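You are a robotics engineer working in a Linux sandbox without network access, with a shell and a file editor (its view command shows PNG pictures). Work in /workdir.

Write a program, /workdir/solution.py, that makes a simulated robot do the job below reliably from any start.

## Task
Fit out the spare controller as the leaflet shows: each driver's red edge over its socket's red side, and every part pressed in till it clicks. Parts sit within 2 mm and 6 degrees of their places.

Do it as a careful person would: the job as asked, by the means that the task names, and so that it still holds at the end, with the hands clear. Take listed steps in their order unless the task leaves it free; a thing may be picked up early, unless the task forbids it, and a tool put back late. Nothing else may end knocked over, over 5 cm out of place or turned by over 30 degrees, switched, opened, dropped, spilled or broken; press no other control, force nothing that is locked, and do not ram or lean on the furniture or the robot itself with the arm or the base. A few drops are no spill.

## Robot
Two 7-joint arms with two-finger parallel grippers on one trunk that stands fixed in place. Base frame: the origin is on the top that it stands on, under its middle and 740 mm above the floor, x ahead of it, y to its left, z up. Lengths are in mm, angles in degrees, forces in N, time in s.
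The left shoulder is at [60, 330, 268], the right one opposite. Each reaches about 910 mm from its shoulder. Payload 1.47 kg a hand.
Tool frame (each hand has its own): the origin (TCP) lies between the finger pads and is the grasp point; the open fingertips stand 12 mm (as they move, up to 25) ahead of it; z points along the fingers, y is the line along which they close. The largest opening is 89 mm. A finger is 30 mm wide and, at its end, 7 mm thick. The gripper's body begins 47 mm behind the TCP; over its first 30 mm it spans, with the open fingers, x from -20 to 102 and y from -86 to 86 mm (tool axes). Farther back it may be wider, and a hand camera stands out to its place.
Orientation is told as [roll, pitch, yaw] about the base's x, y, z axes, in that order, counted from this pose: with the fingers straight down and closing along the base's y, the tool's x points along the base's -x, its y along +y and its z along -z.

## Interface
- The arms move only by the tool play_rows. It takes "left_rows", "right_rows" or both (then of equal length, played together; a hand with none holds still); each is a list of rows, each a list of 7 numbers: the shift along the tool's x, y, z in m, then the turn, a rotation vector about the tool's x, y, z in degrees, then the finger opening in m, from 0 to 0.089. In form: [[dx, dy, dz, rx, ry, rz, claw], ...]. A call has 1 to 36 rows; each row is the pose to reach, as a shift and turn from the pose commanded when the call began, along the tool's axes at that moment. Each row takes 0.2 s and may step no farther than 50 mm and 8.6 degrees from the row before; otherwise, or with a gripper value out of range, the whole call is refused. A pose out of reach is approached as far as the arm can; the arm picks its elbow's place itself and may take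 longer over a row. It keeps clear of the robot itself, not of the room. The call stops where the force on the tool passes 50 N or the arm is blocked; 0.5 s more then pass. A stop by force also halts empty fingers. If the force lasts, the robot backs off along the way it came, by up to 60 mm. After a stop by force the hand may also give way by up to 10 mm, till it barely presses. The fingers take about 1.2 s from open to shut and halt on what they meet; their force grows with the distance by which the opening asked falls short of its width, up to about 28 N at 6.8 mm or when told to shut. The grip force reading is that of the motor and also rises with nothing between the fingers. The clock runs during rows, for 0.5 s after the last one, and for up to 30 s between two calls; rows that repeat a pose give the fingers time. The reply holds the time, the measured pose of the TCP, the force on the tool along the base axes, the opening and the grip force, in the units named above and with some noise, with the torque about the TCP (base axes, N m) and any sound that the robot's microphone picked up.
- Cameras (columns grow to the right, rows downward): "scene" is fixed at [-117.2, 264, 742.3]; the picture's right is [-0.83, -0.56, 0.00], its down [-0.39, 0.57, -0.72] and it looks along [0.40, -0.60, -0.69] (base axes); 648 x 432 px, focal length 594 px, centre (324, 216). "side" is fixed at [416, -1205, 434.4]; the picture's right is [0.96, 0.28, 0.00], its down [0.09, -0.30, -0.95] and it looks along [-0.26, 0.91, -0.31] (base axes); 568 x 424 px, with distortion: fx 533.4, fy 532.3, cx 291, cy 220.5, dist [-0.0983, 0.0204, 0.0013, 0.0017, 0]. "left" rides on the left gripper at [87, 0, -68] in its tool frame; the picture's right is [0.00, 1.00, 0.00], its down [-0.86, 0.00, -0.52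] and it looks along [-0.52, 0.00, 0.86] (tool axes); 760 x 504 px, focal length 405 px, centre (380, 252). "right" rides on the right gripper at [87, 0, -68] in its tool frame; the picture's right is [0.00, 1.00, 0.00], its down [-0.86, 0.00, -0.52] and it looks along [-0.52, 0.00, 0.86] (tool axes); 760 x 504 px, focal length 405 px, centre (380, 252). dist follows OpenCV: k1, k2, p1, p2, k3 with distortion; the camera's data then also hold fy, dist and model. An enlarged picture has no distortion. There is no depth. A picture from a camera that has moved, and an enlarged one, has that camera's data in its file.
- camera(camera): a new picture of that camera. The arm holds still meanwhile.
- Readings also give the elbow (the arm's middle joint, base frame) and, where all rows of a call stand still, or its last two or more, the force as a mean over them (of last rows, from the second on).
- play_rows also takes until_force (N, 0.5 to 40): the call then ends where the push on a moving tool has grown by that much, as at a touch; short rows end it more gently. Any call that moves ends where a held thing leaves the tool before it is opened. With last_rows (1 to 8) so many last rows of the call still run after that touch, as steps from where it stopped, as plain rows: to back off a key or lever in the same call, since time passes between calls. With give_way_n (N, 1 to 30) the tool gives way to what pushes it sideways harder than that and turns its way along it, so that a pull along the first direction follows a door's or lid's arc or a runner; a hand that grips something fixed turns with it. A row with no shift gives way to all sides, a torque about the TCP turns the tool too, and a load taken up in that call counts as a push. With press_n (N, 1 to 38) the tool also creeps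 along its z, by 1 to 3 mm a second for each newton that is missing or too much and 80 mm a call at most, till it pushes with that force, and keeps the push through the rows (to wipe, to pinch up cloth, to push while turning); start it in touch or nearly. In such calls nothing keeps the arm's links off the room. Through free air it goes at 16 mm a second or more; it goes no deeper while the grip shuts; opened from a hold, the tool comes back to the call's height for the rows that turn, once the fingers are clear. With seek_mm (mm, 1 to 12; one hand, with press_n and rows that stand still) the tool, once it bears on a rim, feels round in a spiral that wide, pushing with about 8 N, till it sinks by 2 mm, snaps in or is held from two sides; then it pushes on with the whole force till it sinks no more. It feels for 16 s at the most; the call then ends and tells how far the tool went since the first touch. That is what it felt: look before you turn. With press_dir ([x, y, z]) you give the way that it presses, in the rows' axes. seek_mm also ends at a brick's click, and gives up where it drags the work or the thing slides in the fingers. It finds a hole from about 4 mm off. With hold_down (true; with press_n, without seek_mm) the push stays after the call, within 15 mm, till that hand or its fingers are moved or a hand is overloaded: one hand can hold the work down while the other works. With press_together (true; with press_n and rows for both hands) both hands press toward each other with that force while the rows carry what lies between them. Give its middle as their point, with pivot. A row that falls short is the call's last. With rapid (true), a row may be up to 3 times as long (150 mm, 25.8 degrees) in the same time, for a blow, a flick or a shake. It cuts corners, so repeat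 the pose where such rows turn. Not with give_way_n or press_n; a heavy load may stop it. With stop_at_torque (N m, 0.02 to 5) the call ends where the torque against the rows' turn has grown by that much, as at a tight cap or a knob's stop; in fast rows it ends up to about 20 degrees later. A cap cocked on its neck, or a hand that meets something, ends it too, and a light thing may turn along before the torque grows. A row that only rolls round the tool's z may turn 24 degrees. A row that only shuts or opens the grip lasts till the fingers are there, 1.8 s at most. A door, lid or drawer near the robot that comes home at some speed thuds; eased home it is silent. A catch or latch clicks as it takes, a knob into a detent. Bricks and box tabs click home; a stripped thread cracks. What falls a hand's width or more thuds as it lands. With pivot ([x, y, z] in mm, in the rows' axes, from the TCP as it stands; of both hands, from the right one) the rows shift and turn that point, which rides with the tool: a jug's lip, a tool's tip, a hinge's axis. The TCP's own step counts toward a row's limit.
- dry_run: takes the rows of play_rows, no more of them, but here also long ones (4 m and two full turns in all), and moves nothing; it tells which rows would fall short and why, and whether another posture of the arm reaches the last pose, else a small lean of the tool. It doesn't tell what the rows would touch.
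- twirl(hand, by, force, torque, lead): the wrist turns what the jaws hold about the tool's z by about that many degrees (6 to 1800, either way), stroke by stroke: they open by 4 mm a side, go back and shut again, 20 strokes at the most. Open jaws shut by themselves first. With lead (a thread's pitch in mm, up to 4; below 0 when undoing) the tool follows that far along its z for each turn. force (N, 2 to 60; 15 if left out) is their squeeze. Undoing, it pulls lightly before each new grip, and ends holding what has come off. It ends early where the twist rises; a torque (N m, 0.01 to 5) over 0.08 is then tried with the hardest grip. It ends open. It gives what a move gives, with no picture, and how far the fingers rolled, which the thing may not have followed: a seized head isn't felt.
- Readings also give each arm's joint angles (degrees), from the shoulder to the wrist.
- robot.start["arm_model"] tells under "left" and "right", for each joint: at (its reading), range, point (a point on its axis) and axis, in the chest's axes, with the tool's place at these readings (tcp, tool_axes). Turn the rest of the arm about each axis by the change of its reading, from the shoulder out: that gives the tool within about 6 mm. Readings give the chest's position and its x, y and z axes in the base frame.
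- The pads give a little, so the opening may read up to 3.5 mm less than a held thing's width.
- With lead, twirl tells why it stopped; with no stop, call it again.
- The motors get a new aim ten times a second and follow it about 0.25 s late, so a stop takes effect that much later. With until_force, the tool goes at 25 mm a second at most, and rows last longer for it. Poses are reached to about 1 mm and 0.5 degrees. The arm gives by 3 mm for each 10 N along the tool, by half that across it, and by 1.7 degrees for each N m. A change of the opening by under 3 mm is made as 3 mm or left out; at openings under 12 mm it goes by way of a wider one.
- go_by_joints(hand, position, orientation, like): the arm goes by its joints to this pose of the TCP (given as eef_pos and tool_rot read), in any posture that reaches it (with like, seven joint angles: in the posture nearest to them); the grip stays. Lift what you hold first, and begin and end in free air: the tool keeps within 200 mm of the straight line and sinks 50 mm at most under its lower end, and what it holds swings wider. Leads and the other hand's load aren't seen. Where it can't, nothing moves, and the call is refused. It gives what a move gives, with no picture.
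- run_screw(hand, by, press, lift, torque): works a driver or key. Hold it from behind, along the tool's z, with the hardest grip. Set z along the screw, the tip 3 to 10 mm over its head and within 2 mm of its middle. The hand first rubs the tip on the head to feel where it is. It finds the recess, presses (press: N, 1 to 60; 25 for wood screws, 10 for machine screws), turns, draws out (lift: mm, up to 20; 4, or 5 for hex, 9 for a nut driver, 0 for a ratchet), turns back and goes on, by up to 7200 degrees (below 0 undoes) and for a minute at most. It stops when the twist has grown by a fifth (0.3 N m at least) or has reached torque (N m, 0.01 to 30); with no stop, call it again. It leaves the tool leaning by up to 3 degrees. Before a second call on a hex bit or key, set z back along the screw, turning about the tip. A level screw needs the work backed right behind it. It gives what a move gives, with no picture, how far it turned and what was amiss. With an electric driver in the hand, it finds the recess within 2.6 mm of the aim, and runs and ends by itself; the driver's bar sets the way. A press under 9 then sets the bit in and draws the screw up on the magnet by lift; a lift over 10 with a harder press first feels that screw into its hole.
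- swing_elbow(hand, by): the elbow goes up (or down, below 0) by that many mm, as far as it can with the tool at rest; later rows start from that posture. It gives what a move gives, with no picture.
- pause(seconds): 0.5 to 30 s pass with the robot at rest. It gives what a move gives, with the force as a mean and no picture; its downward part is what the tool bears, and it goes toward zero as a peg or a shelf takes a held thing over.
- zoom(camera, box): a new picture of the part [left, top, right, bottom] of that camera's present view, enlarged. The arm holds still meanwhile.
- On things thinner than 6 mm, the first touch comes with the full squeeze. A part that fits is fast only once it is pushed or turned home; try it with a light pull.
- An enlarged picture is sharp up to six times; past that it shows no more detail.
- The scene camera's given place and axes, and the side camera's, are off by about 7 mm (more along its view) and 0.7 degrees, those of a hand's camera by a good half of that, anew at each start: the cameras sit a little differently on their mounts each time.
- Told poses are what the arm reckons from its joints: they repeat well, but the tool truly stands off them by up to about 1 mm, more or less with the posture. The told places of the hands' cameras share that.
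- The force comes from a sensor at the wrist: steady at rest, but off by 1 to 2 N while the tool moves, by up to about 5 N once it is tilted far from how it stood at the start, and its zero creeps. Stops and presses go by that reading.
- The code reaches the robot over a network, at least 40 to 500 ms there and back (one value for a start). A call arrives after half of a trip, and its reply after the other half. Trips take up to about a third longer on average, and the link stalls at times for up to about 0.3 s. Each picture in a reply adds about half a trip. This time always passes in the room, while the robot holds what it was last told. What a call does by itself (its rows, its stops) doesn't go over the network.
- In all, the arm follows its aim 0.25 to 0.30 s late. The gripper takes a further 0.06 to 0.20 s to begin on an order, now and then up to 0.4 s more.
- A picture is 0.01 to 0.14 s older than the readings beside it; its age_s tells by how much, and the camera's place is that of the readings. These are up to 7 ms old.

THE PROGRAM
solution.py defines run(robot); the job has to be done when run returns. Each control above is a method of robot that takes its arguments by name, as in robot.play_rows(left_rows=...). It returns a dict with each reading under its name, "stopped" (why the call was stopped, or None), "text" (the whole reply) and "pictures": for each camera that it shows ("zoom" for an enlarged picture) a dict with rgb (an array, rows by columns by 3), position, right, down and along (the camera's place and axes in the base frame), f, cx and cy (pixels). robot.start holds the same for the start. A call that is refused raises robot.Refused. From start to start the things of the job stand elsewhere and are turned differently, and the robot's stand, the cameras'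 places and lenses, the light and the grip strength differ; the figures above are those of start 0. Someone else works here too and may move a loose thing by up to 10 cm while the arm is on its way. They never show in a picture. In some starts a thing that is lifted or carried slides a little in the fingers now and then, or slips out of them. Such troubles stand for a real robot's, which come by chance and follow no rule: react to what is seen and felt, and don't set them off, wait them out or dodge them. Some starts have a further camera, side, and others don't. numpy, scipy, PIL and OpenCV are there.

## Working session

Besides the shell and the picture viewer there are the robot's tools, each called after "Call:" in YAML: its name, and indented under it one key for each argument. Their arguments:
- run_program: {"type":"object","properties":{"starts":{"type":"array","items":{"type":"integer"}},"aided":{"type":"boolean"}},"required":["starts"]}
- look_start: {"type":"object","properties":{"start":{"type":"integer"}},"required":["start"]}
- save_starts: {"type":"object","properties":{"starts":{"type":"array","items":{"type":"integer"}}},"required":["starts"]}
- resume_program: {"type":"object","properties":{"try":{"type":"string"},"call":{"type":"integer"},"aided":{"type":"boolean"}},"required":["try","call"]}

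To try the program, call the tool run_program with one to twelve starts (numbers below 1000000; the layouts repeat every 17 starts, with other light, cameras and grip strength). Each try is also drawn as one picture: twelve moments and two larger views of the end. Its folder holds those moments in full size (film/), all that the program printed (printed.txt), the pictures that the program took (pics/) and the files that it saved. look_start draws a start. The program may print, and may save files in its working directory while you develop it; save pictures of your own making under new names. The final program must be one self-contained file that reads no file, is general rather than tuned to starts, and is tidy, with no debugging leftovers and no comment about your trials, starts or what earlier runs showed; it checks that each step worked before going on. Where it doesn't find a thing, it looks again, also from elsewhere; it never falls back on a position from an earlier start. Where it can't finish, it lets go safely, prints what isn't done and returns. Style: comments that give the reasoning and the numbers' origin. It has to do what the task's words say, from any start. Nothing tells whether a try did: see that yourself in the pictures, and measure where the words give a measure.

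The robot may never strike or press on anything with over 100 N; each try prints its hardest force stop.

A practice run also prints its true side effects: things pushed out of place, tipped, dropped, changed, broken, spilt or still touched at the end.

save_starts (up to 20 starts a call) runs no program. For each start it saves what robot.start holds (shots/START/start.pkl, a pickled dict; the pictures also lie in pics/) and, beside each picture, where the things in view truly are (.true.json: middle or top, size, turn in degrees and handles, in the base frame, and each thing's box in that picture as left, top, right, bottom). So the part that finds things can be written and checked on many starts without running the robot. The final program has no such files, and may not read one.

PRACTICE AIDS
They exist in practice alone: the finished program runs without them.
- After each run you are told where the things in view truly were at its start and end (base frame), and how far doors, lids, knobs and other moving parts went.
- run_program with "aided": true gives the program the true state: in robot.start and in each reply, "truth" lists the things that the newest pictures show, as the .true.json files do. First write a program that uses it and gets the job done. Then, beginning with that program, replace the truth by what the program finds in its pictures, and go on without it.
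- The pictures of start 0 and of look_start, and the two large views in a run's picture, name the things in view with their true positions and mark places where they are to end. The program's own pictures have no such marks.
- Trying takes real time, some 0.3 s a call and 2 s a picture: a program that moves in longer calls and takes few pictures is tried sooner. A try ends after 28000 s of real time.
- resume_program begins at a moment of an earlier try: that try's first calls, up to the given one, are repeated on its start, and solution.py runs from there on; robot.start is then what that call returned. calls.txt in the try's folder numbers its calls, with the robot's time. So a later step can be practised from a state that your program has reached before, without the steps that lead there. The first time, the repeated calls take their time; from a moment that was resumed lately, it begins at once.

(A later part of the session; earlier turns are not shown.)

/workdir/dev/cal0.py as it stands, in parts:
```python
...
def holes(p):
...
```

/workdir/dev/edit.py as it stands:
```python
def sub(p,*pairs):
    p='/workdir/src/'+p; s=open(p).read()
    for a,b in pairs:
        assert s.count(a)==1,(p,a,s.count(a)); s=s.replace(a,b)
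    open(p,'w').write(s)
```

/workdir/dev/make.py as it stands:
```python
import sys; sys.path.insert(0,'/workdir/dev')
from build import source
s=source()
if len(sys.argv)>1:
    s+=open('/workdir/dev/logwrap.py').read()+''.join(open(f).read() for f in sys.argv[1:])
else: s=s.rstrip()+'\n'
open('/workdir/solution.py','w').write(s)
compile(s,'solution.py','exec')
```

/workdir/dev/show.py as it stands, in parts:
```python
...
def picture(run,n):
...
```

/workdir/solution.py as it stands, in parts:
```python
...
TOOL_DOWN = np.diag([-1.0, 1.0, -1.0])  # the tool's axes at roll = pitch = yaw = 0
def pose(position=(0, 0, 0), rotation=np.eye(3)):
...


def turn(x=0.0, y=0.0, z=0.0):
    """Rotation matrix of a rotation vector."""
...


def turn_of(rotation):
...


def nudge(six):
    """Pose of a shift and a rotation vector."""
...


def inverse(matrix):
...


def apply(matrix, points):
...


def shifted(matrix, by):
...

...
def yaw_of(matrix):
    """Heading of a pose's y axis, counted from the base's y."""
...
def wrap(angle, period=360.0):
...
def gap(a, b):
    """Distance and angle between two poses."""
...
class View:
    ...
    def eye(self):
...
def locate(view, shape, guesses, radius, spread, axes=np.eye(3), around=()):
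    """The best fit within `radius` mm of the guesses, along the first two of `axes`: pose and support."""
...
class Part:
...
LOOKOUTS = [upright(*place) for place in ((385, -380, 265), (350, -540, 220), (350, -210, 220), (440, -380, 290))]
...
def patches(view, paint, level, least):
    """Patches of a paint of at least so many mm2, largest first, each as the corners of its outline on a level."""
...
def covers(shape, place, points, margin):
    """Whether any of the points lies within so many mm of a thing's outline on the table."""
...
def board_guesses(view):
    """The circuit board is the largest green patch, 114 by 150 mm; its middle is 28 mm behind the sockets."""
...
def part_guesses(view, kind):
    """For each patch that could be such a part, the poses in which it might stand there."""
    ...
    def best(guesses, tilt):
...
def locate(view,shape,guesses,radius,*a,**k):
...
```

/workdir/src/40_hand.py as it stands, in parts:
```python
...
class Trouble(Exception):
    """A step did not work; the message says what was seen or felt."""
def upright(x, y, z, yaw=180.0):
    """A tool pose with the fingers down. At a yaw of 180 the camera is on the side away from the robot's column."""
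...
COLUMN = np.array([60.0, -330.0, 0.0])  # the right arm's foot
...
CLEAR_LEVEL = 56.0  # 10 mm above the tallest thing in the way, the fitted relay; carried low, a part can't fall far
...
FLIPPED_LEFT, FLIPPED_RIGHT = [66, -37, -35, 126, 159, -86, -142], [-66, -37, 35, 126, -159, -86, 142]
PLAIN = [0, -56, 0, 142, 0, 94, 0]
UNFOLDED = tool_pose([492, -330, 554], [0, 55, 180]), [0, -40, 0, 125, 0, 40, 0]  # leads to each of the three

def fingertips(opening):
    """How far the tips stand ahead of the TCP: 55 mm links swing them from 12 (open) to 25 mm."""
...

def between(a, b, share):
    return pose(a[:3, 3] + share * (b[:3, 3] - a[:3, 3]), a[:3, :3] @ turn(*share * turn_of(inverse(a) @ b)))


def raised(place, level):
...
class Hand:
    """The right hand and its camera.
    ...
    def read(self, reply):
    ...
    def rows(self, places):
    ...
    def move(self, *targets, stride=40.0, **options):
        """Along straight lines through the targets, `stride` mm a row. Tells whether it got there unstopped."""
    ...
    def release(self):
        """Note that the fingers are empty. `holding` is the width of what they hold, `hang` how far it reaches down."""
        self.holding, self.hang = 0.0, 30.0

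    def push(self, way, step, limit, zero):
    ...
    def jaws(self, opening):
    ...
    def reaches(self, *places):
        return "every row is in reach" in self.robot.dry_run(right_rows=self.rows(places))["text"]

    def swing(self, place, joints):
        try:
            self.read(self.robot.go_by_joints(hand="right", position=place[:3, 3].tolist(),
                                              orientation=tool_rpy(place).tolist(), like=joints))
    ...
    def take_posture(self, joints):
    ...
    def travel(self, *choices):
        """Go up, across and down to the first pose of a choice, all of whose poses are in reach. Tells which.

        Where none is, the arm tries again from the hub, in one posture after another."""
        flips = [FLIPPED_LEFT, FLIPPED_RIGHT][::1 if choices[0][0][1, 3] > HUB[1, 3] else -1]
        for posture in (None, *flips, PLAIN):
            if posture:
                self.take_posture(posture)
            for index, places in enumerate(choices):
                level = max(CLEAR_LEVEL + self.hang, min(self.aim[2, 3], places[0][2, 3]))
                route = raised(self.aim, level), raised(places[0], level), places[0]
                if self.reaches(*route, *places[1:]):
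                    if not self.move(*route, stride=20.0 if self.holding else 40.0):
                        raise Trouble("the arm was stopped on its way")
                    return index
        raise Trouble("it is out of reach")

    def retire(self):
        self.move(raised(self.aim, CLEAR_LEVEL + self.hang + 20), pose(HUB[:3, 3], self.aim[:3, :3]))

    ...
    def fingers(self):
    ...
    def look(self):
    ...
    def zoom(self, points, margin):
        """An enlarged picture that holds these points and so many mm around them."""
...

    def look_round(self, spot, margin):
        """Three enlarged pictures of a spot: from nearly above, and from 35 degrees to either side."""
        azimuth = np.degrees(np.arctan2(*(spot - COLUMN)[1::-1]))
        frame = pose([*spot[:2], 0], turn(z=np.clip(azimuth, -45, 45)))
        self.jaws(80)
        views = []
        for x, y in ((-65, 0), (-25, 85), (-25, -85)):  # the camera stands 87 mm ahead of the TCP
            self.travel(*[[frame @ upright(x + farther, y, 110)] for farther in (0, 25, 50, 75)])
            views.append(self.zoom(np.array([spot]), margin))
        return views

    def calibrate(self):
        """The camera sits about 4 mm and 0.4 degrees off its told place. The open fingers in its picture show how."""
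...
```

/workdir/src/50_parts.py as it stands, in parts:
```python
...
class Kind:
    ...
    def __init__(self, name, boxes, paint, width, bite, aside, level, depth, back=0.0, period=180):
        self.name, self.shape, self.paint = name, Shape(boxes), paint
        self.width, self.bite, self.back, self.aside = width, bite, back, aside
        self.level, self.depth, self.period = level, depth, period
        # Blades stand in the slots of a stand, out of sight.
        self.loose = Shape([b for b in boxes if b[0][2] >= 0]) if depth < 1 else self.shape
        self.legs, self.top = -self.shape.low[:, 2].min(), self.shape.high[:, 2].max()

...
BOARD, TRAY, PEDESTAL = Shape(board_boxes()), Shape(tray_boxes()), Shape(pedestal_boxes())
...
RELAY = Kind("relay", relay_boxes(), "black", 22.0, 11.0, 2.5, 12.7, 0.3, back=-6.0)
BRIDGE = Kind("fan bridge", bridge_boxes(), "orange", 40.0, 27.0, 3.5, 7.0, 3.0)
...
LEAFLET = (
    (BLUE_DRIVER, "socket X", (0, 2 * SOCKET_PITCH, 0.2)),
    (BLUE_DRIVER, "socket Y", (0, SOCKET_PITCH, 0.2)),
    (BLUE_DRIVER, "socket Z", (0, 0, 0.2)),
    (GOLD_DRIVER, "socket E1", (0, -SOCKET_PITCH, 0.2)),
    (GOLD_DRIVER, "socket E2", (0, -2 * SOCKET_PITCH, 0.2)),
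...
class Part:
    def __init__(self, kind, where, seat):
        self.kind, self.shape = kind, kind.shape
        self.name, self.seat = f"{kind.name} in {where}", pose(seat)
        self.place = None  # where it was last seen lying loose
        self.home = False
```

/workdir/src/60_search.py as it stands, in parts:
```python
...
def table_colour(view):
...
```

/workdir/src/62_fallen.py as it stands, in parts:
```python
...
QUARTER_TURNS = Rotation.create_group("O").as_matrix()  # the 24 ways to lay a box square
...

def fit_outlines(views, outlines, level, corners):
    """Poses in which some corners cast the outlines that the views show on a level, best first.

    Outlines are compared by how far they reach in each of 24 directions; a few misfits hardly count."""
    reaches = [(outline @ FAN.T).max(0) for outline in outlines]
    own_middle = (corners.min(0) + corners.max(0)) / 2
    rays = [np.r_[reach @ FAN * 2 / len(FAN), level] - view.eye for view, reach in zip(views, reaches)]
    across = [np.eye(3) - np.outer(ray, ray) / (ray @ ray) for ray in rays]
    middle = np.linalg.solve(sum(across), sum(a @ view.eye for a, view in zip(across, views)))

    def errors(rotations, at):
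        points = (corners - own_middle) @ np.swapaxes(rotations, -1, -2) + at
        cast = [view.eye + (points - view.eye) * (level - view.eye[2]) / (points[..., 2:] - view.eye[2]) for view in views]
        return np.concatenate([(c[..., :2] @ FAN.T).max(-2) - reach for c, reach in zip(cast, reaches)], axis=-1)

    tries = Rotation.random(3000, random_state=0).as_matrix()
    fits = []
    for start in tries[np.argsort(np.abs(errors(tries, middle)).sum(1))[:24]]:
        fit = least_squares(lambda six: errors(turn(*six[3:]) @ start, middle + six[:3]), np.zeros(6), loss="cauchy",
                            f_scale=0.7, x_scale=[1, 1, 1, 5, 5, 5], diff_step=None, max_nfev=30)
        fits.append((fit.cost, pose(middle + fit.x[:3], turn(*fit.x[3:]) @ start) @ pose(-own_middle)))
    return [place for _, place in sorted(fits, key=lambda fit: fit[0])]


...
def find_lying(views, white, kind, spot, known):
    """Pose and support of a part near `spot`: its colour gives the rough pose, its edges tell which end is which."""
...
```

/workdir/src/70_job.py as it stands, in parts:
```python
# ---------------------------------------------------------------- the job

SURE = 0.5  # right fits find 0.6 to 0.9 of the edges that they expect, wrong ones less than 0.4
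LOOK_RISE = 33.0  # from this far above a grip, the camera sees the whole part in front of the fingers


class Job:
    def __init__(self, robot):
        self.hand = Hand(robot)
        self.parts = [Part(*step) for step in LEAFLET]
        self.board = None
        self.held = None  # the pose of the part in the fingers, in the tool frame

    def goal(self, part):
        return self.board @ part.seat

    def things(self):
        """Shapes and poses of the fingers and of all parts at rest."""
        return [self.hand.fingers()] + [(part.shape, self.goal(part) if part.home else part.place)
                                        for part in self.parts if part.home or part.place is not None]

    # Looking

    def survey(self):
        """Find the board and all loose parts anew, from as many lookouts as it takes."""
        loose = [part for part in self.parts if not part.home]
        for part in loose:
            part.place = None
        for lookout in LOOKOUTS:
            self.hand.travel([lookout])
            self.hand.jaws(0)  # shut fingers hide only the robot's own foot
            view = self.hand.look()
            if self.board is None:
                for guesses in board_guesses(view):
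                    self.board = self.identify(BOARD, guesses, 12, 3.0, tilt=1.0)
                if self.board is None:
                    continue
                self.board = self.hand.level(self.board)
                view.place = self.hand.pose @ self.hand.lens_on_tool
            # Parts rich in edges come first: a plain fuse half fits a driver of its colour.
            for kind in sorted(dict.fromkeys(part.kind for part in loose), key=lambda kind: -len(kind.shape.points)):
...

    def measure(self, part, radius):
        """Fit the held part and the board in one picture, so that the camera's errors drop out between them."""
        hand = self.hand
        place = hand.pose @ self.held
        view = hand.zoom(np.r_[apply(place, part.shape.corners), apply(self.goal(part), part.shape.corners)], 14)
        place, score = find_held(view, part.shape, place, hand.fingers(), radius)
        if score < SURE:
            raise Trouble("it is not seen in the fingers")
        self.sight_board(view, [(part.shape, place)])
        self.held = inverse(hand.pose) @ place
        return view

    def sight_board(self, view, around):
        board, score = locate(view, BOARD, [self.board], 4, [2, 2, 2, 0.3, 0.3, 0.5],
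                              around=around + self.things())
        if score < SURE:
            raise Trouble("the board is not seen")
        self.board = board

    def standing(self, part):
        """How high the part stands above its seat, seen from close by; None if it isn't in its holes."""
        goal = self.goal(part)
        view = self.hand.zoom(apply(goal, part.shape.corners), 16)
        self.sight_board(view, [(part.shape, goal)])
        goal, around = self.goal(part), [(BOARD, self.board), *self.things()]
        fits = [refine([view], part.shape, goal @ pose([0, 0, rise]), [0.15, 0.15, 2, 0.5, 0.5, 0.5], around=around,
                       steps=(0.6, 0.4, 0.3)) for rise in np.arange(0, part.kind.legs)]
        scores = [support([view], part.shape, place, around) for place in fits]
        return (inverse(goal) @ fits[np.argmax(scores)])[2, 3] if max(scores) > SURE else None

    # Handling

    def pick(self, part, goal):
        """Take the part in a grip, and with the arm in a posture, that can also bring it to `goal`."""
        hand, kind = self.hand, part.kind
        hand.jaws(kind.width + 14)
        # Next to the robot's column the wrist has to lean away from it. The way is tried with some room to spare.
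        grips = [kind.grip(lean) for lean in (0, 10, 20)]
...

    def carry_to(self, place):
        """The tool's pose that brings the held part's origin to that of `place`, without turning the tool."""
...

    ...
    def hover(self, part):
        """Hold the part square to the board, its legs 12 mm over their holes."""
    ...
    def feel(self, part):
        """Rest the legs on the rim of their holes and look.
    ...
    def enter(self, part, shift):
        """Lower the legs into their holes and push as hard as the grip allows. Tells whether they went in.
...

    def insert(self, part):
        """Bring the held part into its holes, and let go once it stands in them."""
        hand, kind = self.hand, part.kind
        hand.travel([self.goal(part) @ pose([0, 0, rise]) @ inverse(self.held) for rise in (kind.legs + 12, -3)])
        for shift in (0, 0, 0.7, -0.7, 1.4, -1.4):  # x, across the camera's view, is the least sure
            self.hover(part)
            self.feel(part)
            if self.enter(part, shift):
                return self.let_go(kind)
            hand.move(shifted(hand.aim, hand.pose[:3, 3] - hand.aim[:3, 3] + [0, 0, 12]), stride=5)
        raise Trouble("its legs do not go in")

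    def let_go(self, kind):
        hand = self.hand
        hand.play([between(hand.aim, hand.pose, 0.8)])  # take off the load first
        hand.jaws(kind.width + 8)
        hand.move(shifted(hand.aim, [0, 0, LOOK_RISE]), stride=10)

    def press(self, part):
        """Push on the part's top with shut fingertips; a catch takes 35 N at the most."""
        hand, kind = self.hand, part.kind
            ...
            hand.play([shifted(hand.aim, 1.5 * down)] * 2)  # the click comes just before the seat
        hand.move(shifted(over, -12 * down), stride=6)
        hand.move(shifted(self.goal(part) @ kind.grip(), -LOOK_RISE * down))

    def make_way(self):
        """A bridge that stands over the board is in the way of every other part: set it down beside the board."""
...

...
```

View /tmp/s.png

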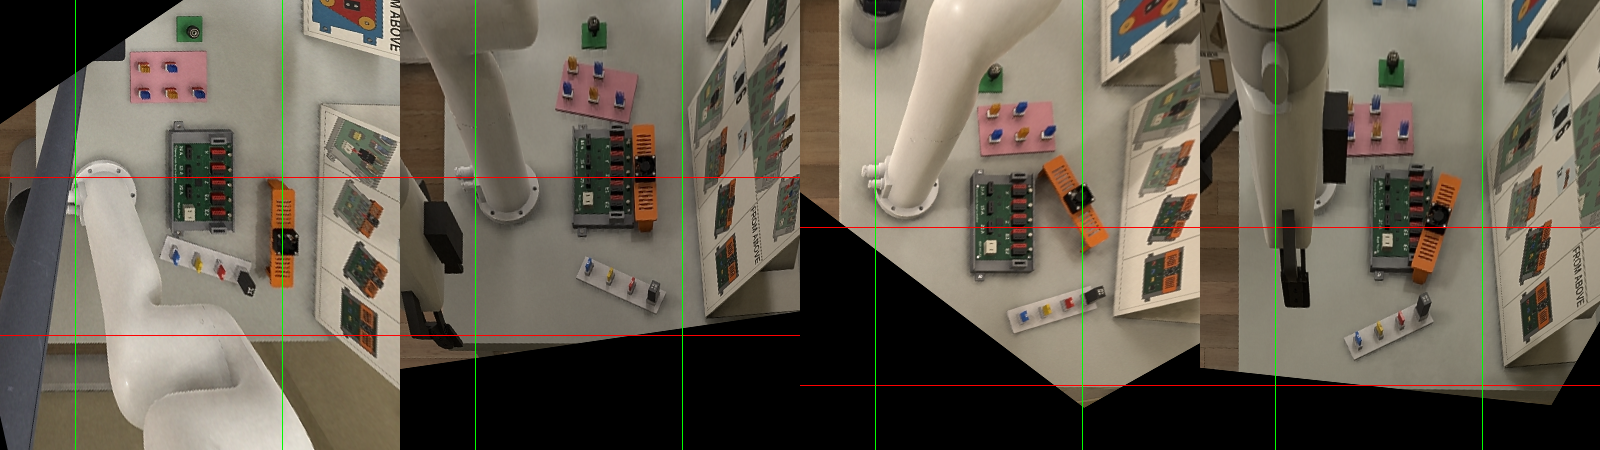

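```bash
cd /workdir && mkdir -p old/src_ctx5 && cp src/* old/src_ctx5/ && python3 - <<'E'
exec(open('dev/edit.py').read())
sub('40_hand.py',
('''def between(a, b, share):''','''def hand_points(opening):
    """Points that fill the room the hand takes, the gap between the fingers included, in the tool frame."""
    tips, half = fingertips(opening), opening / 2
    blocks = (((-15.3, 15.3), half + 7.2, (tips - 12, tips), 2.5),  # fingertips
              ((-15.3, 15.3), half + 13.4, (tips - 39, tips - 12), 5),  # fingers with their ribs
              ((-20, 20), half + 41.5, (-77, tips - 39), 9),  # links
              ((20, 113), 25, (-95, -47), 9),  # camera
              ((-42, 42), 60, (-260, -77), 14))  # motor and wrist
    grids = [np.meshgrid(*[np.linspace(a, b, int((b - a) / step) + 2) for a, b in (x, (-y, y), z)])
             for x, y, z, step in blocks]
    return np.concatenate([np.reshape(grid, (3, -1)).T for grid in grids])


def over_leaflet(place, load=np.empty((0, 3))):
    """The height of the TCP at which the hand and its load clear the leaflet by 10 mm.

    The leaflet stands behind the work, its foot at x = 414 at the nearest, and rises by 265 mm over 193."""
    corners = apply(place, np.r_[load, [[x, s * y, z] for x, y, z in HAND_CORNERS for s in (-1, 1)]])
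    return place[2, 3] + ((corners[:, 0] - 414) * 265 / 193 - corners[:, 2]).max() + 10


def between(a, b, share):'''),
('''UNFOLDED = ''','''HAND_CORNERS = (102, 25, -47), (113, 25, -81), (20, 86, -47), (-20, 86, -47)  # camera and links, in the tool frame
UNFOLDED = '''),
('''        """Note that the fingers are empty. `holding` is the width of what they hold, `hang` how far it reaches down."""
        self.holding, self.hang = 0.0, 30.0
''','''        """Note that the fingers are empty. `holding` is the width of what they hold, `load` its corners."""
        self.holding, self.load = 0.0, np.empty((0, 3))

    def safe_level(self, place):
        """The height of the TCP at which fingers and load, turned as in this pose, pass over everything."""
        hang = np.r_[30, -self.load @ place[2, :3]].max()
        return max(CLEAR_LEVEL + hang, over_leaflet(place, self.load))
'''),
('''        return "every row is in reach" in self.robot.dry_run(right_rows=self.rows(places))["text"]
''','''        try:
            return "every row is in reach" in self.robot.dry_run(right_rows=self.rows(places))["text"]
        except self.robot.Refused:
            return False
'''),
('''            for index, places in enumerate(choices):
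                level = max(CLEAR_LEVEL + self.hang, min(self.aim[2, 3], places[0][2, 3]))
                route = raised(self.aim, level), raised(places[0], level), places[0]
                if self.reaches(*route, *places[1:]):
                    if not self.move(*route, stride=20.0 if self.holding else 40.0):
                        raise Trouble("the arm was stopped on its way")
                    return index
''','''            for index, (goal, *later) in enumerate(choices):
                level = max(self.safe_level(self.aim), self.safe_level(goal), min(self.aim[2, 3], goal[2, 3]))
                route = raised(self.aim, level), raised(goal, level), raised(goal, over_leaflet(goal, self.load))
                if self.reaches(*route[:2], goal, *later):
                    arrived = self.move(*route, stride=20.0 if self.holding else 40.0)
                    if arrived and route[2][2, 3] > goal[2, 3]:
                        arrived = self.move(goal, stride=4, until_force=4)  # the leaflet may be in the way
                    if not arrived:
                        raise Trouble("the arm was stopped on its way")
                    return index
'''),
('''raised(self.aim, CLEAR_LEVEL + self.hang + 20)''','''raised(self.aim, self.safe_level(self.aim) + 20)'''),
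('''    def look_round(self, spot, margin):
        """Three enlarged pictures of a spot: from nearly above, and from 35 degrees to either side."""
''','''    def look_round(self, spot, large):
        """Three enlarged pictures of a spot: from nearly above, and from either side."""
'''),
('''        for x, y in ((-65, 0), (-25, 85), (-25, -85)):  # the camera stands 87 mm ahead of the TCP
            self.travel(*[[frame @ upright(x + farther, y, 110)] for farther in (0, 25, 50, 75)])
            views.append(self.zoom(np.array([spot]), margin))
''','''        # The camera stands 87 mm ahead of the TCP and looks back.
        for x, y, z in (((25, 0, 210), (35, 100, 210), (35, -100, 210)) if large else
                        ((-65, 0, 110), (-25, 85, 110), (-25, -85, 110))):
            self.travel(*[[frame @ upright(x + farther, y, z)] for farther in (0, 25, 50, 75)])
            views.append(self.zoom(np.array([spot]), 110 if large else 30))
'''))
sub('50_parts.py',
('''        self.place = None  # where it was last seen lying loose
        self.home = False
''','''        self.place = None  # its pose while it lies loose, if known
        self.astray = None  # once it has left its laid-out place: a point near which to look for it
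        self.stand = None  # where it stood in the fuse stand
        self.misses = []  # points at which a close look did not find it
        self.failures = 0  # how often the usual grip has failed where it lies
        self.firm = False  # whether it has clicked or been pressed in its holes
        self.home = False

    def missed_at(self, point, within):
        return any(np.linalg.norm(point[:2] - miss[:2]) < within for miss in self.misses)
'''))
sub('62_fallen.py',(', diff_step=None',''))
E
cat > src/64_grips.py <<'E'
# ---------------------------------------------------------------- grips for a fallen part
# A fallen part is fetched from above and laid near the table's right end, its head toward that end. From there
# the hand comes in nearly level, with its camera up, takes the head and turns it to the top.

WORKPLACE = turn(z=-10)  # x is the line along which the fingers close there, y the way they point
SIDE_LEAN = 70.0  # the wrist, 42 mm in radius, still clears the table
MOST_TURN = 95.0  # after a greater turn the camera would come down to the table
SIDEWAYS = [-50, -20, 0, 110, 0, 90, 0]  # joint angles from which the wrist can lean that far


class Relief:
    """The heights of the known things on a 1 mm grid, each grown by 1 mm."""

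    ORIGIN = np.array([-200, -1100])

    def __init__(self, things):
        heights = np.zeros((1000, 1400), np.float32)
        boxes = [corners for shape, place in things for corners in apply(place, shape.box_corners)]
        for corners in sorted(boxes, key=lambda corners: corners[:, 2].max()):
            outline = cv2.convexHull(np.round(corners[:, :2] - self.ORIGIN)[:, ::-1].astype(np.int32))
            cv2.fillConvexPoly(heights, outline, float(corners[:, 2].max()))
        self.heights = cv2.dilate(heights, np.ones((3, 3)))
        self.distances = cv2.distanceTransform((heights <= 0).astype(np.uint8), cv2.DIST_L2, 5)

    def cells(self, points):
        return tuple(np.clip(np.round(points[:, :2] - self.ORIGIN), 0, np.array(self.heights.shape) - 1).astype(int).T)

    def room(self, points):
        """How far the points can sink before one of them meets a thing; the table doesn't count."""
        heights = self.heights[self.cells(points)]
        return (points[:, 2] - heights)[heights > 0].min(initial=np.inf)

    def apart(self, points):
        """How far the points are from the nearest thing, seen from above."""
        return self.distances[self.cells(points)].min()


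def pinched(points, tool):
    """Those of the points that lie between the pads, in the tool frame."""
    local = apply(inverse(tool), points)
    return local[(np.abs(local[:, 0]) < 14.5) & (local[:, 2] < 24)]


def squared(shape, held):
    """A part's pose in the tool frame once flat pads have turned its nearest axis into their closing line."""
    axis = held[:3, np.abs(held[1, :3]).argmax()]
    middle = apply(held, shape.middle)
    return pose(middle, turn(*np.degrees(np.cross(axis, [0, np.sign(axis[1]), 0])))) @ pose(-middle) @ held


def grip_from_above(shape, place, relief, axes, along, play):
    """The deepest grip with the tool's axes so, `along` mm off the middle and `play` mm free beside each pad.

    Tells the tool's pose, the opening, and how far the pads reach over the part's sides."""
    points = apply(place, shape.points)
    tips = pose(apply(place, shape.middle) + along * np.cross(axes[:, 1], [0, 0, -1]), axes)
    local = apply(inverse(tips), points)
    across = local[np.abs(local[:, 0]) < 18, 1]
    if len(across) == 0 or np.ptp(across) > 65:
        return None, 0.0, 0.0
    opening = np.ptp(across) + 2 * play
    tool = tips @ pose([0, (across.min() + across.max()) / 2, -fingertips(opening)])
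    hand = apply(tool, hand_points(opening))
    # No lower than the part itself: what it lies on need not be known.
    tool = shifted(tool, [0, 0, 0.8 - min(relief.room(hand), hand[:, 2].min() - points[:, 2].min(), 10)])
    inside = pinched(points, tool)
    if len(inside) < 8:
        return None, 0.0, 0.0
    sides = inside[inside[:, 1] > inside[:, 1].max() - 1.5], inside[inside[:, 1] < inside[:, 1].min() + 1.5]
    return tool, opening, min(fingertips(opening) - side[:, 2].min() for side in sides)


def grips_from_above(shape, place, relief):
    """Tool poses and openings that pinch a part however it lies, best first: one for each closing axis and lean."""
    grips = []
    for axis, end, lean in itertools.product(range(3), (0, 180), (0, -15, 15, -30, 30)):
        if abs(place[2, axis]) > 0.75:
            continue
        yaw = np.degrees(np.arctan2(-place[0, axis], place[1, axis])) + end
        tries = []
        for skew, along, play in itertools.product((0, -15, 15, -35, 35), (0, -6, 6, -11, 11), (6, 2.5)):
            axes = turn(z=yaw + skew) @ TOOL_DOWN @ turn(y=lean)
            tool, opening, bite = grip_from_above(shape, place, relief, axes, along, play)
            if bite > 2:
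                # Each flaw costs about as much as the bite that makes up for it; legs make a poor hold.
                flaws = (abs(skew) / 10 + abs(along) / 8 + abs(lean) / 20 + (play < 6) + 2.5 * (axis == 2)
                         + 3 * (over_leaflet(tool) > tool[2, 3]))
                tries.append((min(bite, 5) - flaws, tool, opening))
        grips += sorted(tries, key=lambda grip: -grip[0])[:1]
    return [grip[1:] for grip in sorted(grips, key=lambda grip: -grip[0])]


def grip_from_side(kind, place):
    """Tool pose and width for a grip from the table's end, on a part that lies at the workplace."""
    upside_down = place[2, 2] < -0.7
    closing = place[:3, 1 if upside_down or abs(place[2, 1]) < abs(place[2, 0]) else 0]
    frame = pose([*apply(place, kind.shape.middle)[:2], 0], turn(z=wrap(np.degrees(np.arctan2(*closing[1::-1])), 180)))
    own = kind.shape.points
    points = apply(inverse(frame) @ place, own)
    if kind is BRIDGE and upside_down:  # only a leg can be taken along the bridge's length
        leg = (own[:, 2] < 20) & (points[:, 0] < -50)
        own, points = own[leg], points[leg]
    middle = (points.min(0) + points.max(0)) / 2
    # The fingers' low corner goes just over the table, or as high as centres the pads on a tall part.
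    height = max(points[:, 2].min() + 0.8, middle[2] - 14)
    if upside_down:
        depth = middle[1] + 4
    else:  # the tips' edge stops where the usual grip would, short of the rim and the legs
        rim = points[(own[:, 2] <= kind.bite) & (points[:, 2] < height + 30)]
        depth = (rim[:, 1] - (rim[:, 2] - height) / np.tan(np.radians(SIDE_LEAN))).min()
    corner = frame @ upright(middle[0], depth, height, 270) @ pose(rotation=turn(y=SIDE_LEAN))
    tool = corner @ pose([15, 0, -fingertips(20)])
    width = np.ptp(pinched(apply(frame, points), tool)[:, 1])
    return corner @ pose([15, 0, -fingertips(width)]), width


def square_rests(kind, place, board):
    """Rotations in which a part may be laid down with the same side up, facing as its next step needs; nearest first."""
    up = place[2, :3]
    axis = np.abs(up).argmax()
    if axis == 2 and up[2] > 0:
        rests = [turn(z=yaw_of(board) + end) for end in range(0, 360, kind.period)]
    else:
        rests = [WORKPLACE @ quarter for quarter in QUARTER_TURNS if quarter[2, axis] * up[axis] > 0.3
                 and (abs(quarter[0, 1]) if axis == 2 else -quarter[1, 2]) > 0.5]
    return sorted(rests, key=lambda rest: gap(pose(rotation=rest), place)[1])


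E
python3 - <<'E'
s=open('/workdir/src/70_job.py').read()
def cut(a,b): 
    i=s.index(a); j=s.index(b,i); return s[i:j]
measure=cut('    def measure(','    # Handling')
middle=cut('    def carry_to(','    def insert(')
press=cut('    def press(','    def make_way(')
new='''# ---------------------------------------------------------------- the job

SURE = 0.5  # right fits find 0.6 to 0.9 of the edges that they expect, wrong ones less than 0.4
LOOK_RISE = 33.0  # from this far above a grip, the camera sees the whole part in front of the fingers
TABLE_END = -325.0  # along the y of the board, which is screwed down
# Where parts may be put down, in the board's frame. The arm leans far enough for a turn only at y < -535.
END_SPOTS = [(x, y, 0) for y in range(-285, -130, 15) for x in range(-90, 91, 15)]
SIDE_SPOTS = [(x, y, 0) for x in (80, 100) for y in range(-75, 51, 25)]


class Job:
    def __init__(self, robot):
        self.hand = Hand(robot)
        self.parts = [Part(*step) for step in LEAFLET]
        self.board = None
        self.white = None  # the table's colour
        self.carried = None  # the part in the fingers
        self.held = None  # its pose in the tool frame

    def goal(self, part):
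        return self.board @ part.seat

    def things(self, but=None):
        """Shapes and poses of the parts at rest."""
        return [(part.shape, self.goal(part) if part.home else part.place)
                for part in self.parts if part is not but and (part.home or part.place is not None)]

    def scenery(self, but):
        """All that is known to stand on the table, but for one part."""
        stand = [(PEDESTAL, part.stand) for part in self.parts if part.stand is not None]
        return [(BOARD, self.board), (TRAY, self.board), *stand, *self.things(but)]

    def on_table(self, point):
        return apply(inverse(self.board), point)[1] > TABLE_END + 5 and np.linalg.norm((point - COLUMN)[:2]) > 65

    # Looking

    def look_out(self, lookout):
        self.hand.travel([lookout])
        self.hand.jaws(0)  # shut fingers hide only the robot's own foot
        return self.hand.look()

    def find_board(self):
        hand = self.hand
        hand.take_posture(FLIPPED_LEFT)
        hand.jaws(89)
        for lookout in LOOKOUTS:
            hand.travel([lookout])
            if hand.calibrate():
                break
        for lookout in LOOKOUTS:
            view = self.look_out(lookout)
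            self.white = table_colour(view)
            for guesses in board_guesses(view, self.white):
                board, score = self.identify(BOARD, guesses, 12, 3.0, tilt=1.0)
                if score > SURE:
                    self.board = hand.level(board)
                    return
        raise Trouble("the board is not found")

    def survey(self):
        """Find anew all the parts that should still stand as laid out, from as many lookouts as it takes."""
        loose = [part for part in self.parts if not part.home and part.astray is None]
        for part in loose:
            part.place = None
        for lookout in LOOKOUTS:
            view = self.look_out(lookout)
            # Parts rich in edges come first: a plain fuse half fits a driver of its colour.
            for kind in sorted(dict.fromkeys(part.kind for part in loose), key=lambda kind: -len(kind.shape.points)):
                self.search(view, kind, [part for part in loose if part.kind is kind and part.place is None])
            if all(part.place is not None for part in loose):
                return

    def search(self, view, kind, wanted):
        """Give the wanted parts the places that fit best."""
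        taken, fits = [] if kind is BRIDGE else [(BOARD, self.board), *self.things()], []
        for guesses in part_guesses(view, self.white, kind):
            if sum(score > 0.65 for score, _ in fits) >= len(wanted):
                break
            if self.on_table(guesses[0][:3, 3]) and not any(covers(*thing, guesses[0][:3, 3], 3) for thing in taken):
                place, score = self.identify(kind.loose, guesses, 10, kind.depth)
                if score > SURE + 0.3 * wanted[0].missed_at(place[:3, 3], 6):
                    fits.append((score, place))
                    taken.append((kind.shape, place))
        for part, (_, place) in zip(wanted, sorted(fits, key=lambda fit: -fit[0])):
            self.note_upright(part, place, kind.level)
            part.stand = part.place if kind.loose is not kind.shape else None

    def note_upright(self, part, place, level):
        """Either way round fits a part with two like ends; take the way that needs the lesser turn."""
        yaw = yaw_of(self.board) + wrap(yaw_of(place) - yaw_of(self.board), part.kind.period)
        part.place = pose([*place[:2, 3], level], turn(z=yaw))

    def identify(self, shape, guesses, radius, depth, tilt=0.3):
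        """Pose and support of an upright thing near the guesses, from an enlarged picture."""
        view = self.hand.zoom(apply(guesses[0], shape.corners), radius + 6)
        return locate(view, shape, guesses, radius, [3, 3, depth, tilt, tilt, 6], around=[self.hand.fingers()])

    def examine(self, part, spot):
        """Look for the part, any way up, round a spot."""
        kind = part.kind
        spot = np.array([*spot[:2], 22 if kind is BRIDGE else 12])  # about the height of its middle
        place, score = find_lying(self.hand.look_round(spot, kind is BRIDGE), self.white, kind, spot, self.scenery(part))
        if score > SURE:
            part.place, part.astray = place, apply(place, kind.shape.middle)
            if place[2, 2] > np.cos(np.radians(6)):
                levels = [level for level in (kind.legs, kind.level) if abs(level - place[2, 3]) < 2]
                self.note_upright(part, place, [*levels, place[2, 3]][0])

    def hunt(self, part):
        """Examine each patch of the part's colour that no known thing explains, the likeliest first."""
        kind = part.kind
        last = (self.goal(part)[:3, 3] if part.astray is None else part.astray)[:2]
        for lookout in LOOKOUTS:
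            view = self.look_out(lookout)
            spots = stray_spots(view, self.white, kind, [self.hand.fingers(), *self.scenery(part)])
            spots = [spot for spot in spots if self.on_table(spot) and not part.missed_at(spot, 10)]
            for spot in sorted(spots, key=lambda spot: np.linalg.norm(spot[:2] - last))[:3]:
                part.misses.append(spot)
                self.examine(part, spot)
                if part.place is not None:
                    return

    def find(self, part):
        if part.place is None and part.astray is None:
            self.survey()
        if part.place is None and part.astray is not None:
            self.examine(part, part.astray)
        if part.place is None:
            self.hunt(part)
            part.misses = []
        if part.place is None:
            raise Trouble("it is not found")

'''+measure.replace('around + self.things())','[*around, self.hand.fingers(), *self.things()])').replace('[(BOARD, self.board), *self.things()]','[(BOARD, self.board), self.hand.fingers(), *self.things()]')+'''    # Taking and putting down

    def pick(self, part, goal):
        """Take an upright part in a grip, and with the arm in a posture, that can also bring it to `goal`."""
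        hand, kind = self.hand, part.kind
        seen, part.place = part.place, None
        part.failures += 1
        hand.jaws(kind.width + 14)
        # Next to the robot's column the wrist has to lean away from it. The way is tried with some room to spare.
        grips = [kind.grip(lean) for lean in (0, 10, 20)]
        way = [shifted(seen, [0, 0, LOOK_RISE]), seen @ nudge([-4, 0, -2, 0, 0, 4]), seen @ nudge([-4, 0, -2, 0, 0, -4]),
               raised(seen, CLEAR_LEVEL), raised(goal, CLEAR_LEVEL), shifted(goal, [-2, 0, -8])]
        grip = grips[hand.travel(*[[place @ grip for place in way] for grip in grips])]
        guesses = [seen @ pose(rotation=turn(z=off)) for off in (0, -4, 4)]
        place, score = self.identify(kind.loose, guesses, 9, kind.depth)
        if score < SURE:
            part.misses.append(seen[:3, 3])
            raise Trouble("it is no longer where it was seen")
        place = pose(place[:3, 3], turn(z=yaw_of(place)))
        hand.move(shifted(place @ grip, [0, 0, LOOK_RISE - 5]))
        self.take(part, place, place @ grip, (kind.width - 2, kind.width + 2))

    def take(self, part, place, tool, widths, sound=0.0):
        """Lower the open fingers round the part, shut them and lift it.

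        A grip close to the ground goes up to `sound` mm deeper than planned, to feel where that is."""
        hand = self.hand
        part.place = None
        if not hand.move(shifted(tool, [0, 0, -sound]), stride=1.5 if sound else 5, until_force=3 if sound else 5):
            if not sound or hand.pose[2, 3] > tool[2, 3] + 3.5:
                raise Trouble("the fingers met something on their way down")
            hand.move(shifted(hand.aim, [0, 0, hand.pose[2, 3] - hand.aim[2, 3] + 0.6]))
        hand.jaws(0)
        if not widths[0] < hand.width < widths[1]:
            raise Trouble("the fingers did not close on it")
        # The pads have centred and squared it; its height and its place along them are as seen.
        strayed = (inverse(hand.pose) @ place - inverse(tool) @ place)[:3, 3] * [1, 0, 1]
        self.carried, self.held = part, squared(part.shape, shifted(inverse(tool) @ place, strayed))
        hand.holding, hand.load = hand.width + 1, apply(self.held, part.shape.corners)
        part.failures, part.firm = 0, False
        hand.move(shifted(hand.aim, [0, 0, 12]), stride=3)

    def let_go(self):
        hand = self.hand
        self.carried.astray, self.carried = apply(hand.pose @ self.held, self.carried.shape.middle), None
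        hand.play([between(hand.aim, hand.pose, 0.8)])  # take off the load first
        hand.jaws(hand.width + 9)
        hand.move(shifted(hand.aim, [0, 0, LOOK_RISE]), stride=10)

    def berths(self, part, rotation, near):
        """Poses on free pieces of the table for a part turned so, nearest first, with room for its next grip."""
        kind, relief = part.kind, Relief(self.scenery(part))
        lying = rotation[2, 2] < 0.7
        spots = apply(self.board, END_SPOTS + ([] if lying else SIDE_SPOTS))
        rest = pose(rotation=rotation) @ pose(-kind.shape.middle)
        points = apply(rest, kind.shape.points)
        for x, y, _ in sorted(spots, key=lambda spot: np.linalg.norm(spot[:2] - near[:2])):
            shift = [x, y, -points[:, 2].min()]
            place = shifted(rest, shift)
            if (lying and y > -535) or relief.apart(points + shift) < 22:
                continue
            if apply(inverse(self.board), points + shift)[:, 1].min() > TABLE_END + 12:
                tool, width = grip_from_side(kind, place) if lying else (place @ kind.grip(), kind.width)
                if relief.room(apply(tool, hand_points(width + 30))) > 1:
                    yield place

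    def landings(self, part, held, places, relief):
        """Tool poses that bring a part, held so, down at these places, with room to open the fingers."""
        for place in places:
            tool = place @ inverse(held)
            hand = apply(tool, hand_points(np.ptp(pinched(apply(held, part.shape.points), np.eye(4))[:, 1]).clip(0, 45) + 9))
            lift = max(0.0, -hand[:, 2].min())  # leaning fingers may reach the table before the part does
            if relief.room(hand) + lift > 1:
                yield shifted(tool, [0, 0, lift])

    def put_down(self, part, rotations):
        """Lower the held part onto a free piece of the table, turned in the first of these ways that is in reach."""
        hand, relief = self.hand, Relief(self.scenery(part))
        near = apply(hand.pose @ self.held, part.shape.middle)
        tools = [tool for rotation in rotations for tool in itertools.islice(
            self.landings(part, self.held, self.berths(part, rotation, near), relief), 0, 9, 4)]
        if not tools:
            raise Trouble("there is no room to put it down")
        hand.travel(*[[shifted(tool, [0, 0, rise]) for rise in (10, -4)] for tool in tools])
        hand.move(shifted(hand.aim, [0, 0, -18]), stride=1.2, until_force=3)
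        place = hand.pose @ self.held
        self.let_go()
        if place[2, 2] > 0.9 and part.kind.stands:
            self.note_upright(part, place, part.kind.legs)

    # Righting a fallen part

    def handy(self, part):
        """Whether the part stands upright, facing roughly as it will on the board, with room for the usual grip."""
        place, kind = part.place, part.kind
        hand = apply(place @ kind.grip(), hand_points(kind.width + 14))
        return (place[2, 2] > 0.999 and abs(wrap(yaw_of(place) - yaw_of(self.board))) < 60 and part.failures < 2
                and Relief(self.scenery(part)).room(hand) > 0)

    def turnable(self, part):
        """Whether the part lies at the table's end, facing the right way, with room for a grip from the side."""
        place, kind = part.place, part.kind
        x, y, _ = apply(place, kind.shape.middle)
        rest = square_rests(kind, place, self.board)[0]
        skew = turn_of(place[:3, :3] @ rest.T)
        if rest[2, 2] > 0.7 or abs(skew[2]) > 12 or np.linalg.norm(skew[:2]) > 20 or not (175 < x < 380 and y < -525):
            return False
        tool, width = grip_from_side(kind, place)
        return (apply(place, kind.shape.points)[:, 2].min() < 2
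                and Relief(self.scenery(part)).room(apply(tool, hand_points(width + 14))) > 0)

    def in_holes(self, part):
        off = inverse(self.goal(part)) @ part.place
        return (np.linalg.norm(off[:2, 3]) < 2.5 and off[2, 3] < part.kind.legs - 1 and off[2, 2] > 0.985
                and abs(wrap(yaw_of(off), part.kind.period)) < 8)

    def fetch(self, part):
        """Take the part from above as it lies, and put it down facing the way that its next step needs."""
        hand, place, relief = self.hand, part.place, Relief(self.scenery(part))
        grips = grips_from_above(part.shape, place, relief)
        rests = square_rests(part.kind, place, self.board)
        berths = [berth for rest in rests for berth in itertools.islice(self.berths(part, rest, part.astray), 1)]
        part.place = None
        if not grips or not berths:
            raise Trouble("the fingers find no room round it")
        # Best is a grip that can also put it down as wanted; else it is put down as it lies, and turned at a second go.
        plans = [(tool, opening, [raised(way @ inverse(place) @ tool, 90) for way in ways])
                 for some in (grips[:4], grips[4:]) for ways in (*[[place, berth] for berth in berths], [])
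                 for tool, opening in some]
        if part.astray[1] < -525:
            self.face_end(part.astray)
        tool, opening, _ = plans[hand.travel(*[[shifted(tool, [0, 0, 45]), shifted(tool, [0, 0, -2]), *later]
                                               for tool, _, later in plans])]
        hand.jaws(opening)
        self.take(part, place, tool, (3, opening - 1), sound=0.7)
        lying = (hand.pose @ self.held)[:3, :3]
        halfway = between(pose(rotation=lying), pose(rotation=rests[0]), 0.5)[:3, :3]
        self.put_down(part, [*rests, halfway, lying])

    def face_end(self, spot):
        """Bring the arm into the posture in which it works at the table's end."""
        over = upright(*spot[:2], 200, 260)
        self.hand.take_posture(PLAIN)
        self.hand.swing(over, SIDEWAYS)

    def turn_up(self, part):
        """Give the part a quarter turn. Standing, it is put down for the usual grip; a fuse can't stand, and stays held."""
        hand, kind, place = self.hand, part.kind, part.place
        if place[2, 0] < -0.7 and kind.period == 180:
            place = place @ pose(rotation=turn(z=180))  # its x then points to the camera, as in the usual grip
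        tool, width = grip_from_side(kind, place)
        part.place = None
        self.face_end(part.astray)
        hand.jaws(width + 14)
        hand.travel([shifted(tool, [0, 0, 45]), shifted(tool, [0, 0, -2])])
        self.take(part, place, tool, (width - 3, width + 3), sound=1.5 if tool[2, 3] < 25 else 0.0)
        tilt = np.degrees(np.arccos(place[2, 2]))
        turned = turn(*-tool[:3, 1] * (90 if tilt > 135 else min(tilt, MOST_TURN))) @ (tool @ self.held)[:3, :3]
        if tilt > 135:
            self.put_down(part, [turned])
        elif kind.stands:
            off = wrap(yaw_of(self.board) - yaw_of(turned), kind.period)
            self.put_down(part, [turn(z=off) @ turned, turned])

    def bring_up(self, part):
        """Get the part ready for the usual grip, or into the fingers, or find it in its holes."""
        for _ in range(8):
            self.find(part)
            if self.in_holes(part) or self.handy(part):
                return
            if part.astray is None:  # seen only from afar so far
                part.astray, part.place = part.place[:3, 3], None
            elif self.turnable(part):
                self.turn_up(part)
            else:
                self.fetch(part)
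            if self.hand.holding:
                return
        raise Trouble("it can't be stood up")

    def make_way(self):
        """A bridge that stands over the board, or has fallen, is in the way of the other parts."""
        bridge = self.parts[-1]
        if bridge.astray is not None and (bridge.place is None or bridge.place[2, 2] < 0.999):
            self.bring_up(bridge)
        seats = [part.seat[:3, 3] + [x, 0, 0] for part in self.parts[:-1] if not part.home for x in (-10, 10)]
        if bridge.place is not None and covers(bridge.shape, bridge.place, apply(self.board, seats), 18):
            self.bring_up(bridge)
            self.pick(bridge, bridge.place)
            self.put_down(bridge, [turn(z=yaw_of(self.board))])

    # Inserting

'''+middle+'''    def insert(self, part):
        """Bring the held part into its holes, and let go once it stands in them."""
        hand, kind = self.hand, part.kind
        hand.travel([self.goal(part) @ pose([0, 0, rise]) @ inverse(self.held) for rise in (kind.legs + 12, -3)])
        clicks = hand.clicks
        for shift in (0, 0, 0.7, -0.7, 1.4, -1.4, 2.1, -2.1):  # x, across the camera's view, is the least sure
            self.hover(part)
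            self.feel(part)
            if self.enter(part, shift):
                part.firm = hand.clicks > clicks
                return self.let_go()
            self.back_off(12)
        raise Trouble("its legs do not go in")

    def back_off(self, by):
        hand = self.hand
        hand.move(shifted(hand.aim, hand.pose[:3, 3] - hand.aim[:3, 3] + [0, 0, by]), stride=5)

'''+press.replace('''        hand.move(shifted(over, -12 * down), stride=6)
''','''        part.firm = True
        hand.move(shifted(over, -12 * down), stride=6)
''')+'''    def send_home(self, part):
        """Press till the part has clicked or borne the full force, and a picture shows it on its seat."""
        for _ in range(4):
            rise = self.standing(part)
            if rise is None:
                raise Trouble("it is not seen in its holes")
            if rise < 0.7 and part.firm:
                part.home = True
                return
            self.press(part)
        raise Trouble("it does not go home")

    # The whole job

    def fit(self, part):
        hand = self.hand
        if self.board is None:
            self.find_board()
        if self.carried is None:
            self.find(part)
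            if part.kind is not BRIDGE:
                self.make_way()
            self.bring_up(part)
        if part.place is not None and self.in_holes(part):
            rise, part.place = (inverse(self.goal(part)) @ part.place)[2, 3], None
            part.home = part.firm and rise < 1
            self.press(part)
        else:
            if not hand.holding:
                self.pick(part, self.goal(part))
            self.insert(part)
        if not part.home:
            self.send_home(part)

    def regain(self, keep):
        """After a trouble, get the hand clear. What it still holds is put down, unless it is to be kept."""
        hand, part = self.hand, self.carried
        if part is not None and not hand.holding:
            part.astray, self.carried = hand.pose[:3, 3], None
        if not hand.holding:
            hand.jaws(min(max(hand.width + 5, hand.opening), 89))
        self.back_off(25)
        if hand.holding and not keep:
            place = hand.pose @ self.held
            self.put_down(part, [*square_rests(part.kind, place, self.board), place[:3, :3]])

    def attempt(self, step, *arguments):
        """Tells whether a step ran through."""
        try:
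            step(*arguments)
        except (Trouble, self.hand.robot.Refused) as trouble:
            print(f"{next((part.name for part in self.parts if not part.home), 'leaving')}: {trouble}")
            return False
        return True

    def run(self):
        for part in self.parts:
            held_before = False
            for last in [False] * 9 + [True]:
                if self.attempt(self.fit, part):
                    break
                # A held part gets a second go in the same grip, then a new grip.
                held_before = self.carried is part and self.hand.holding and not held_before and not last
                if not self.attempt(self.regain, held_before):
                    self.attempt(self.regain, False)
            if not part.home:
                break
        if self.hand.holding:
            self.attempt(self.abandon)
        self.attempt(self.hand.retire)

    def abandon(self):
        """Lower what can't be put down properly onto whatever is under it."""
        self.hand.move(shifted(self.hand.aim, [0, 0, -self.hand.aim[2, 3]]), stride=3, until_force=3)
        self.let_go()


def run(robot):
    job = Job(robot)
    job.run()
    left = [part.name for part in job.parts if not part.home]
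    print("Not done: " + ", ".join(left) if left else "All ten parts are pressed home.")
'''
open('/workdir/src/70_job.py','w').write(new)
exec(open('/workdir/dev/edit.py').read())
sub('50_parts.py',('''        self.legs, self.top =''','''        self.stands = "fuse" not in name  # on its own legs
        self.legs, self.top ='''))
sub('62_fallen.py',('''def fit_outlines(''','''def stray_spots(view, white, kind, known):
    """The middles of the patches of a part's paint and size that the known things don't explain."""
    outlines = patches(view, white, kind.paint, 12, {BRIDGE: 300, RELAY: 120}.get(kind, 20), known)
    if kind is BRIDGE and outlines:
        outlines = [np.vstack(outlines), *outlines]  # the fan may split it
    boxes = [cv2.minAreaRect(outline) for outline in outlines]
    return [np.array([*middle, 12]) for middle, sides, _ in boxes if max(sides) < np.ptp(kind.shape.corners, axis=0).max() + 45]


def fit_outlines('''))
E
python3 dev/make.py && wc -l solution.py
```

```text
1584 solution.py
```

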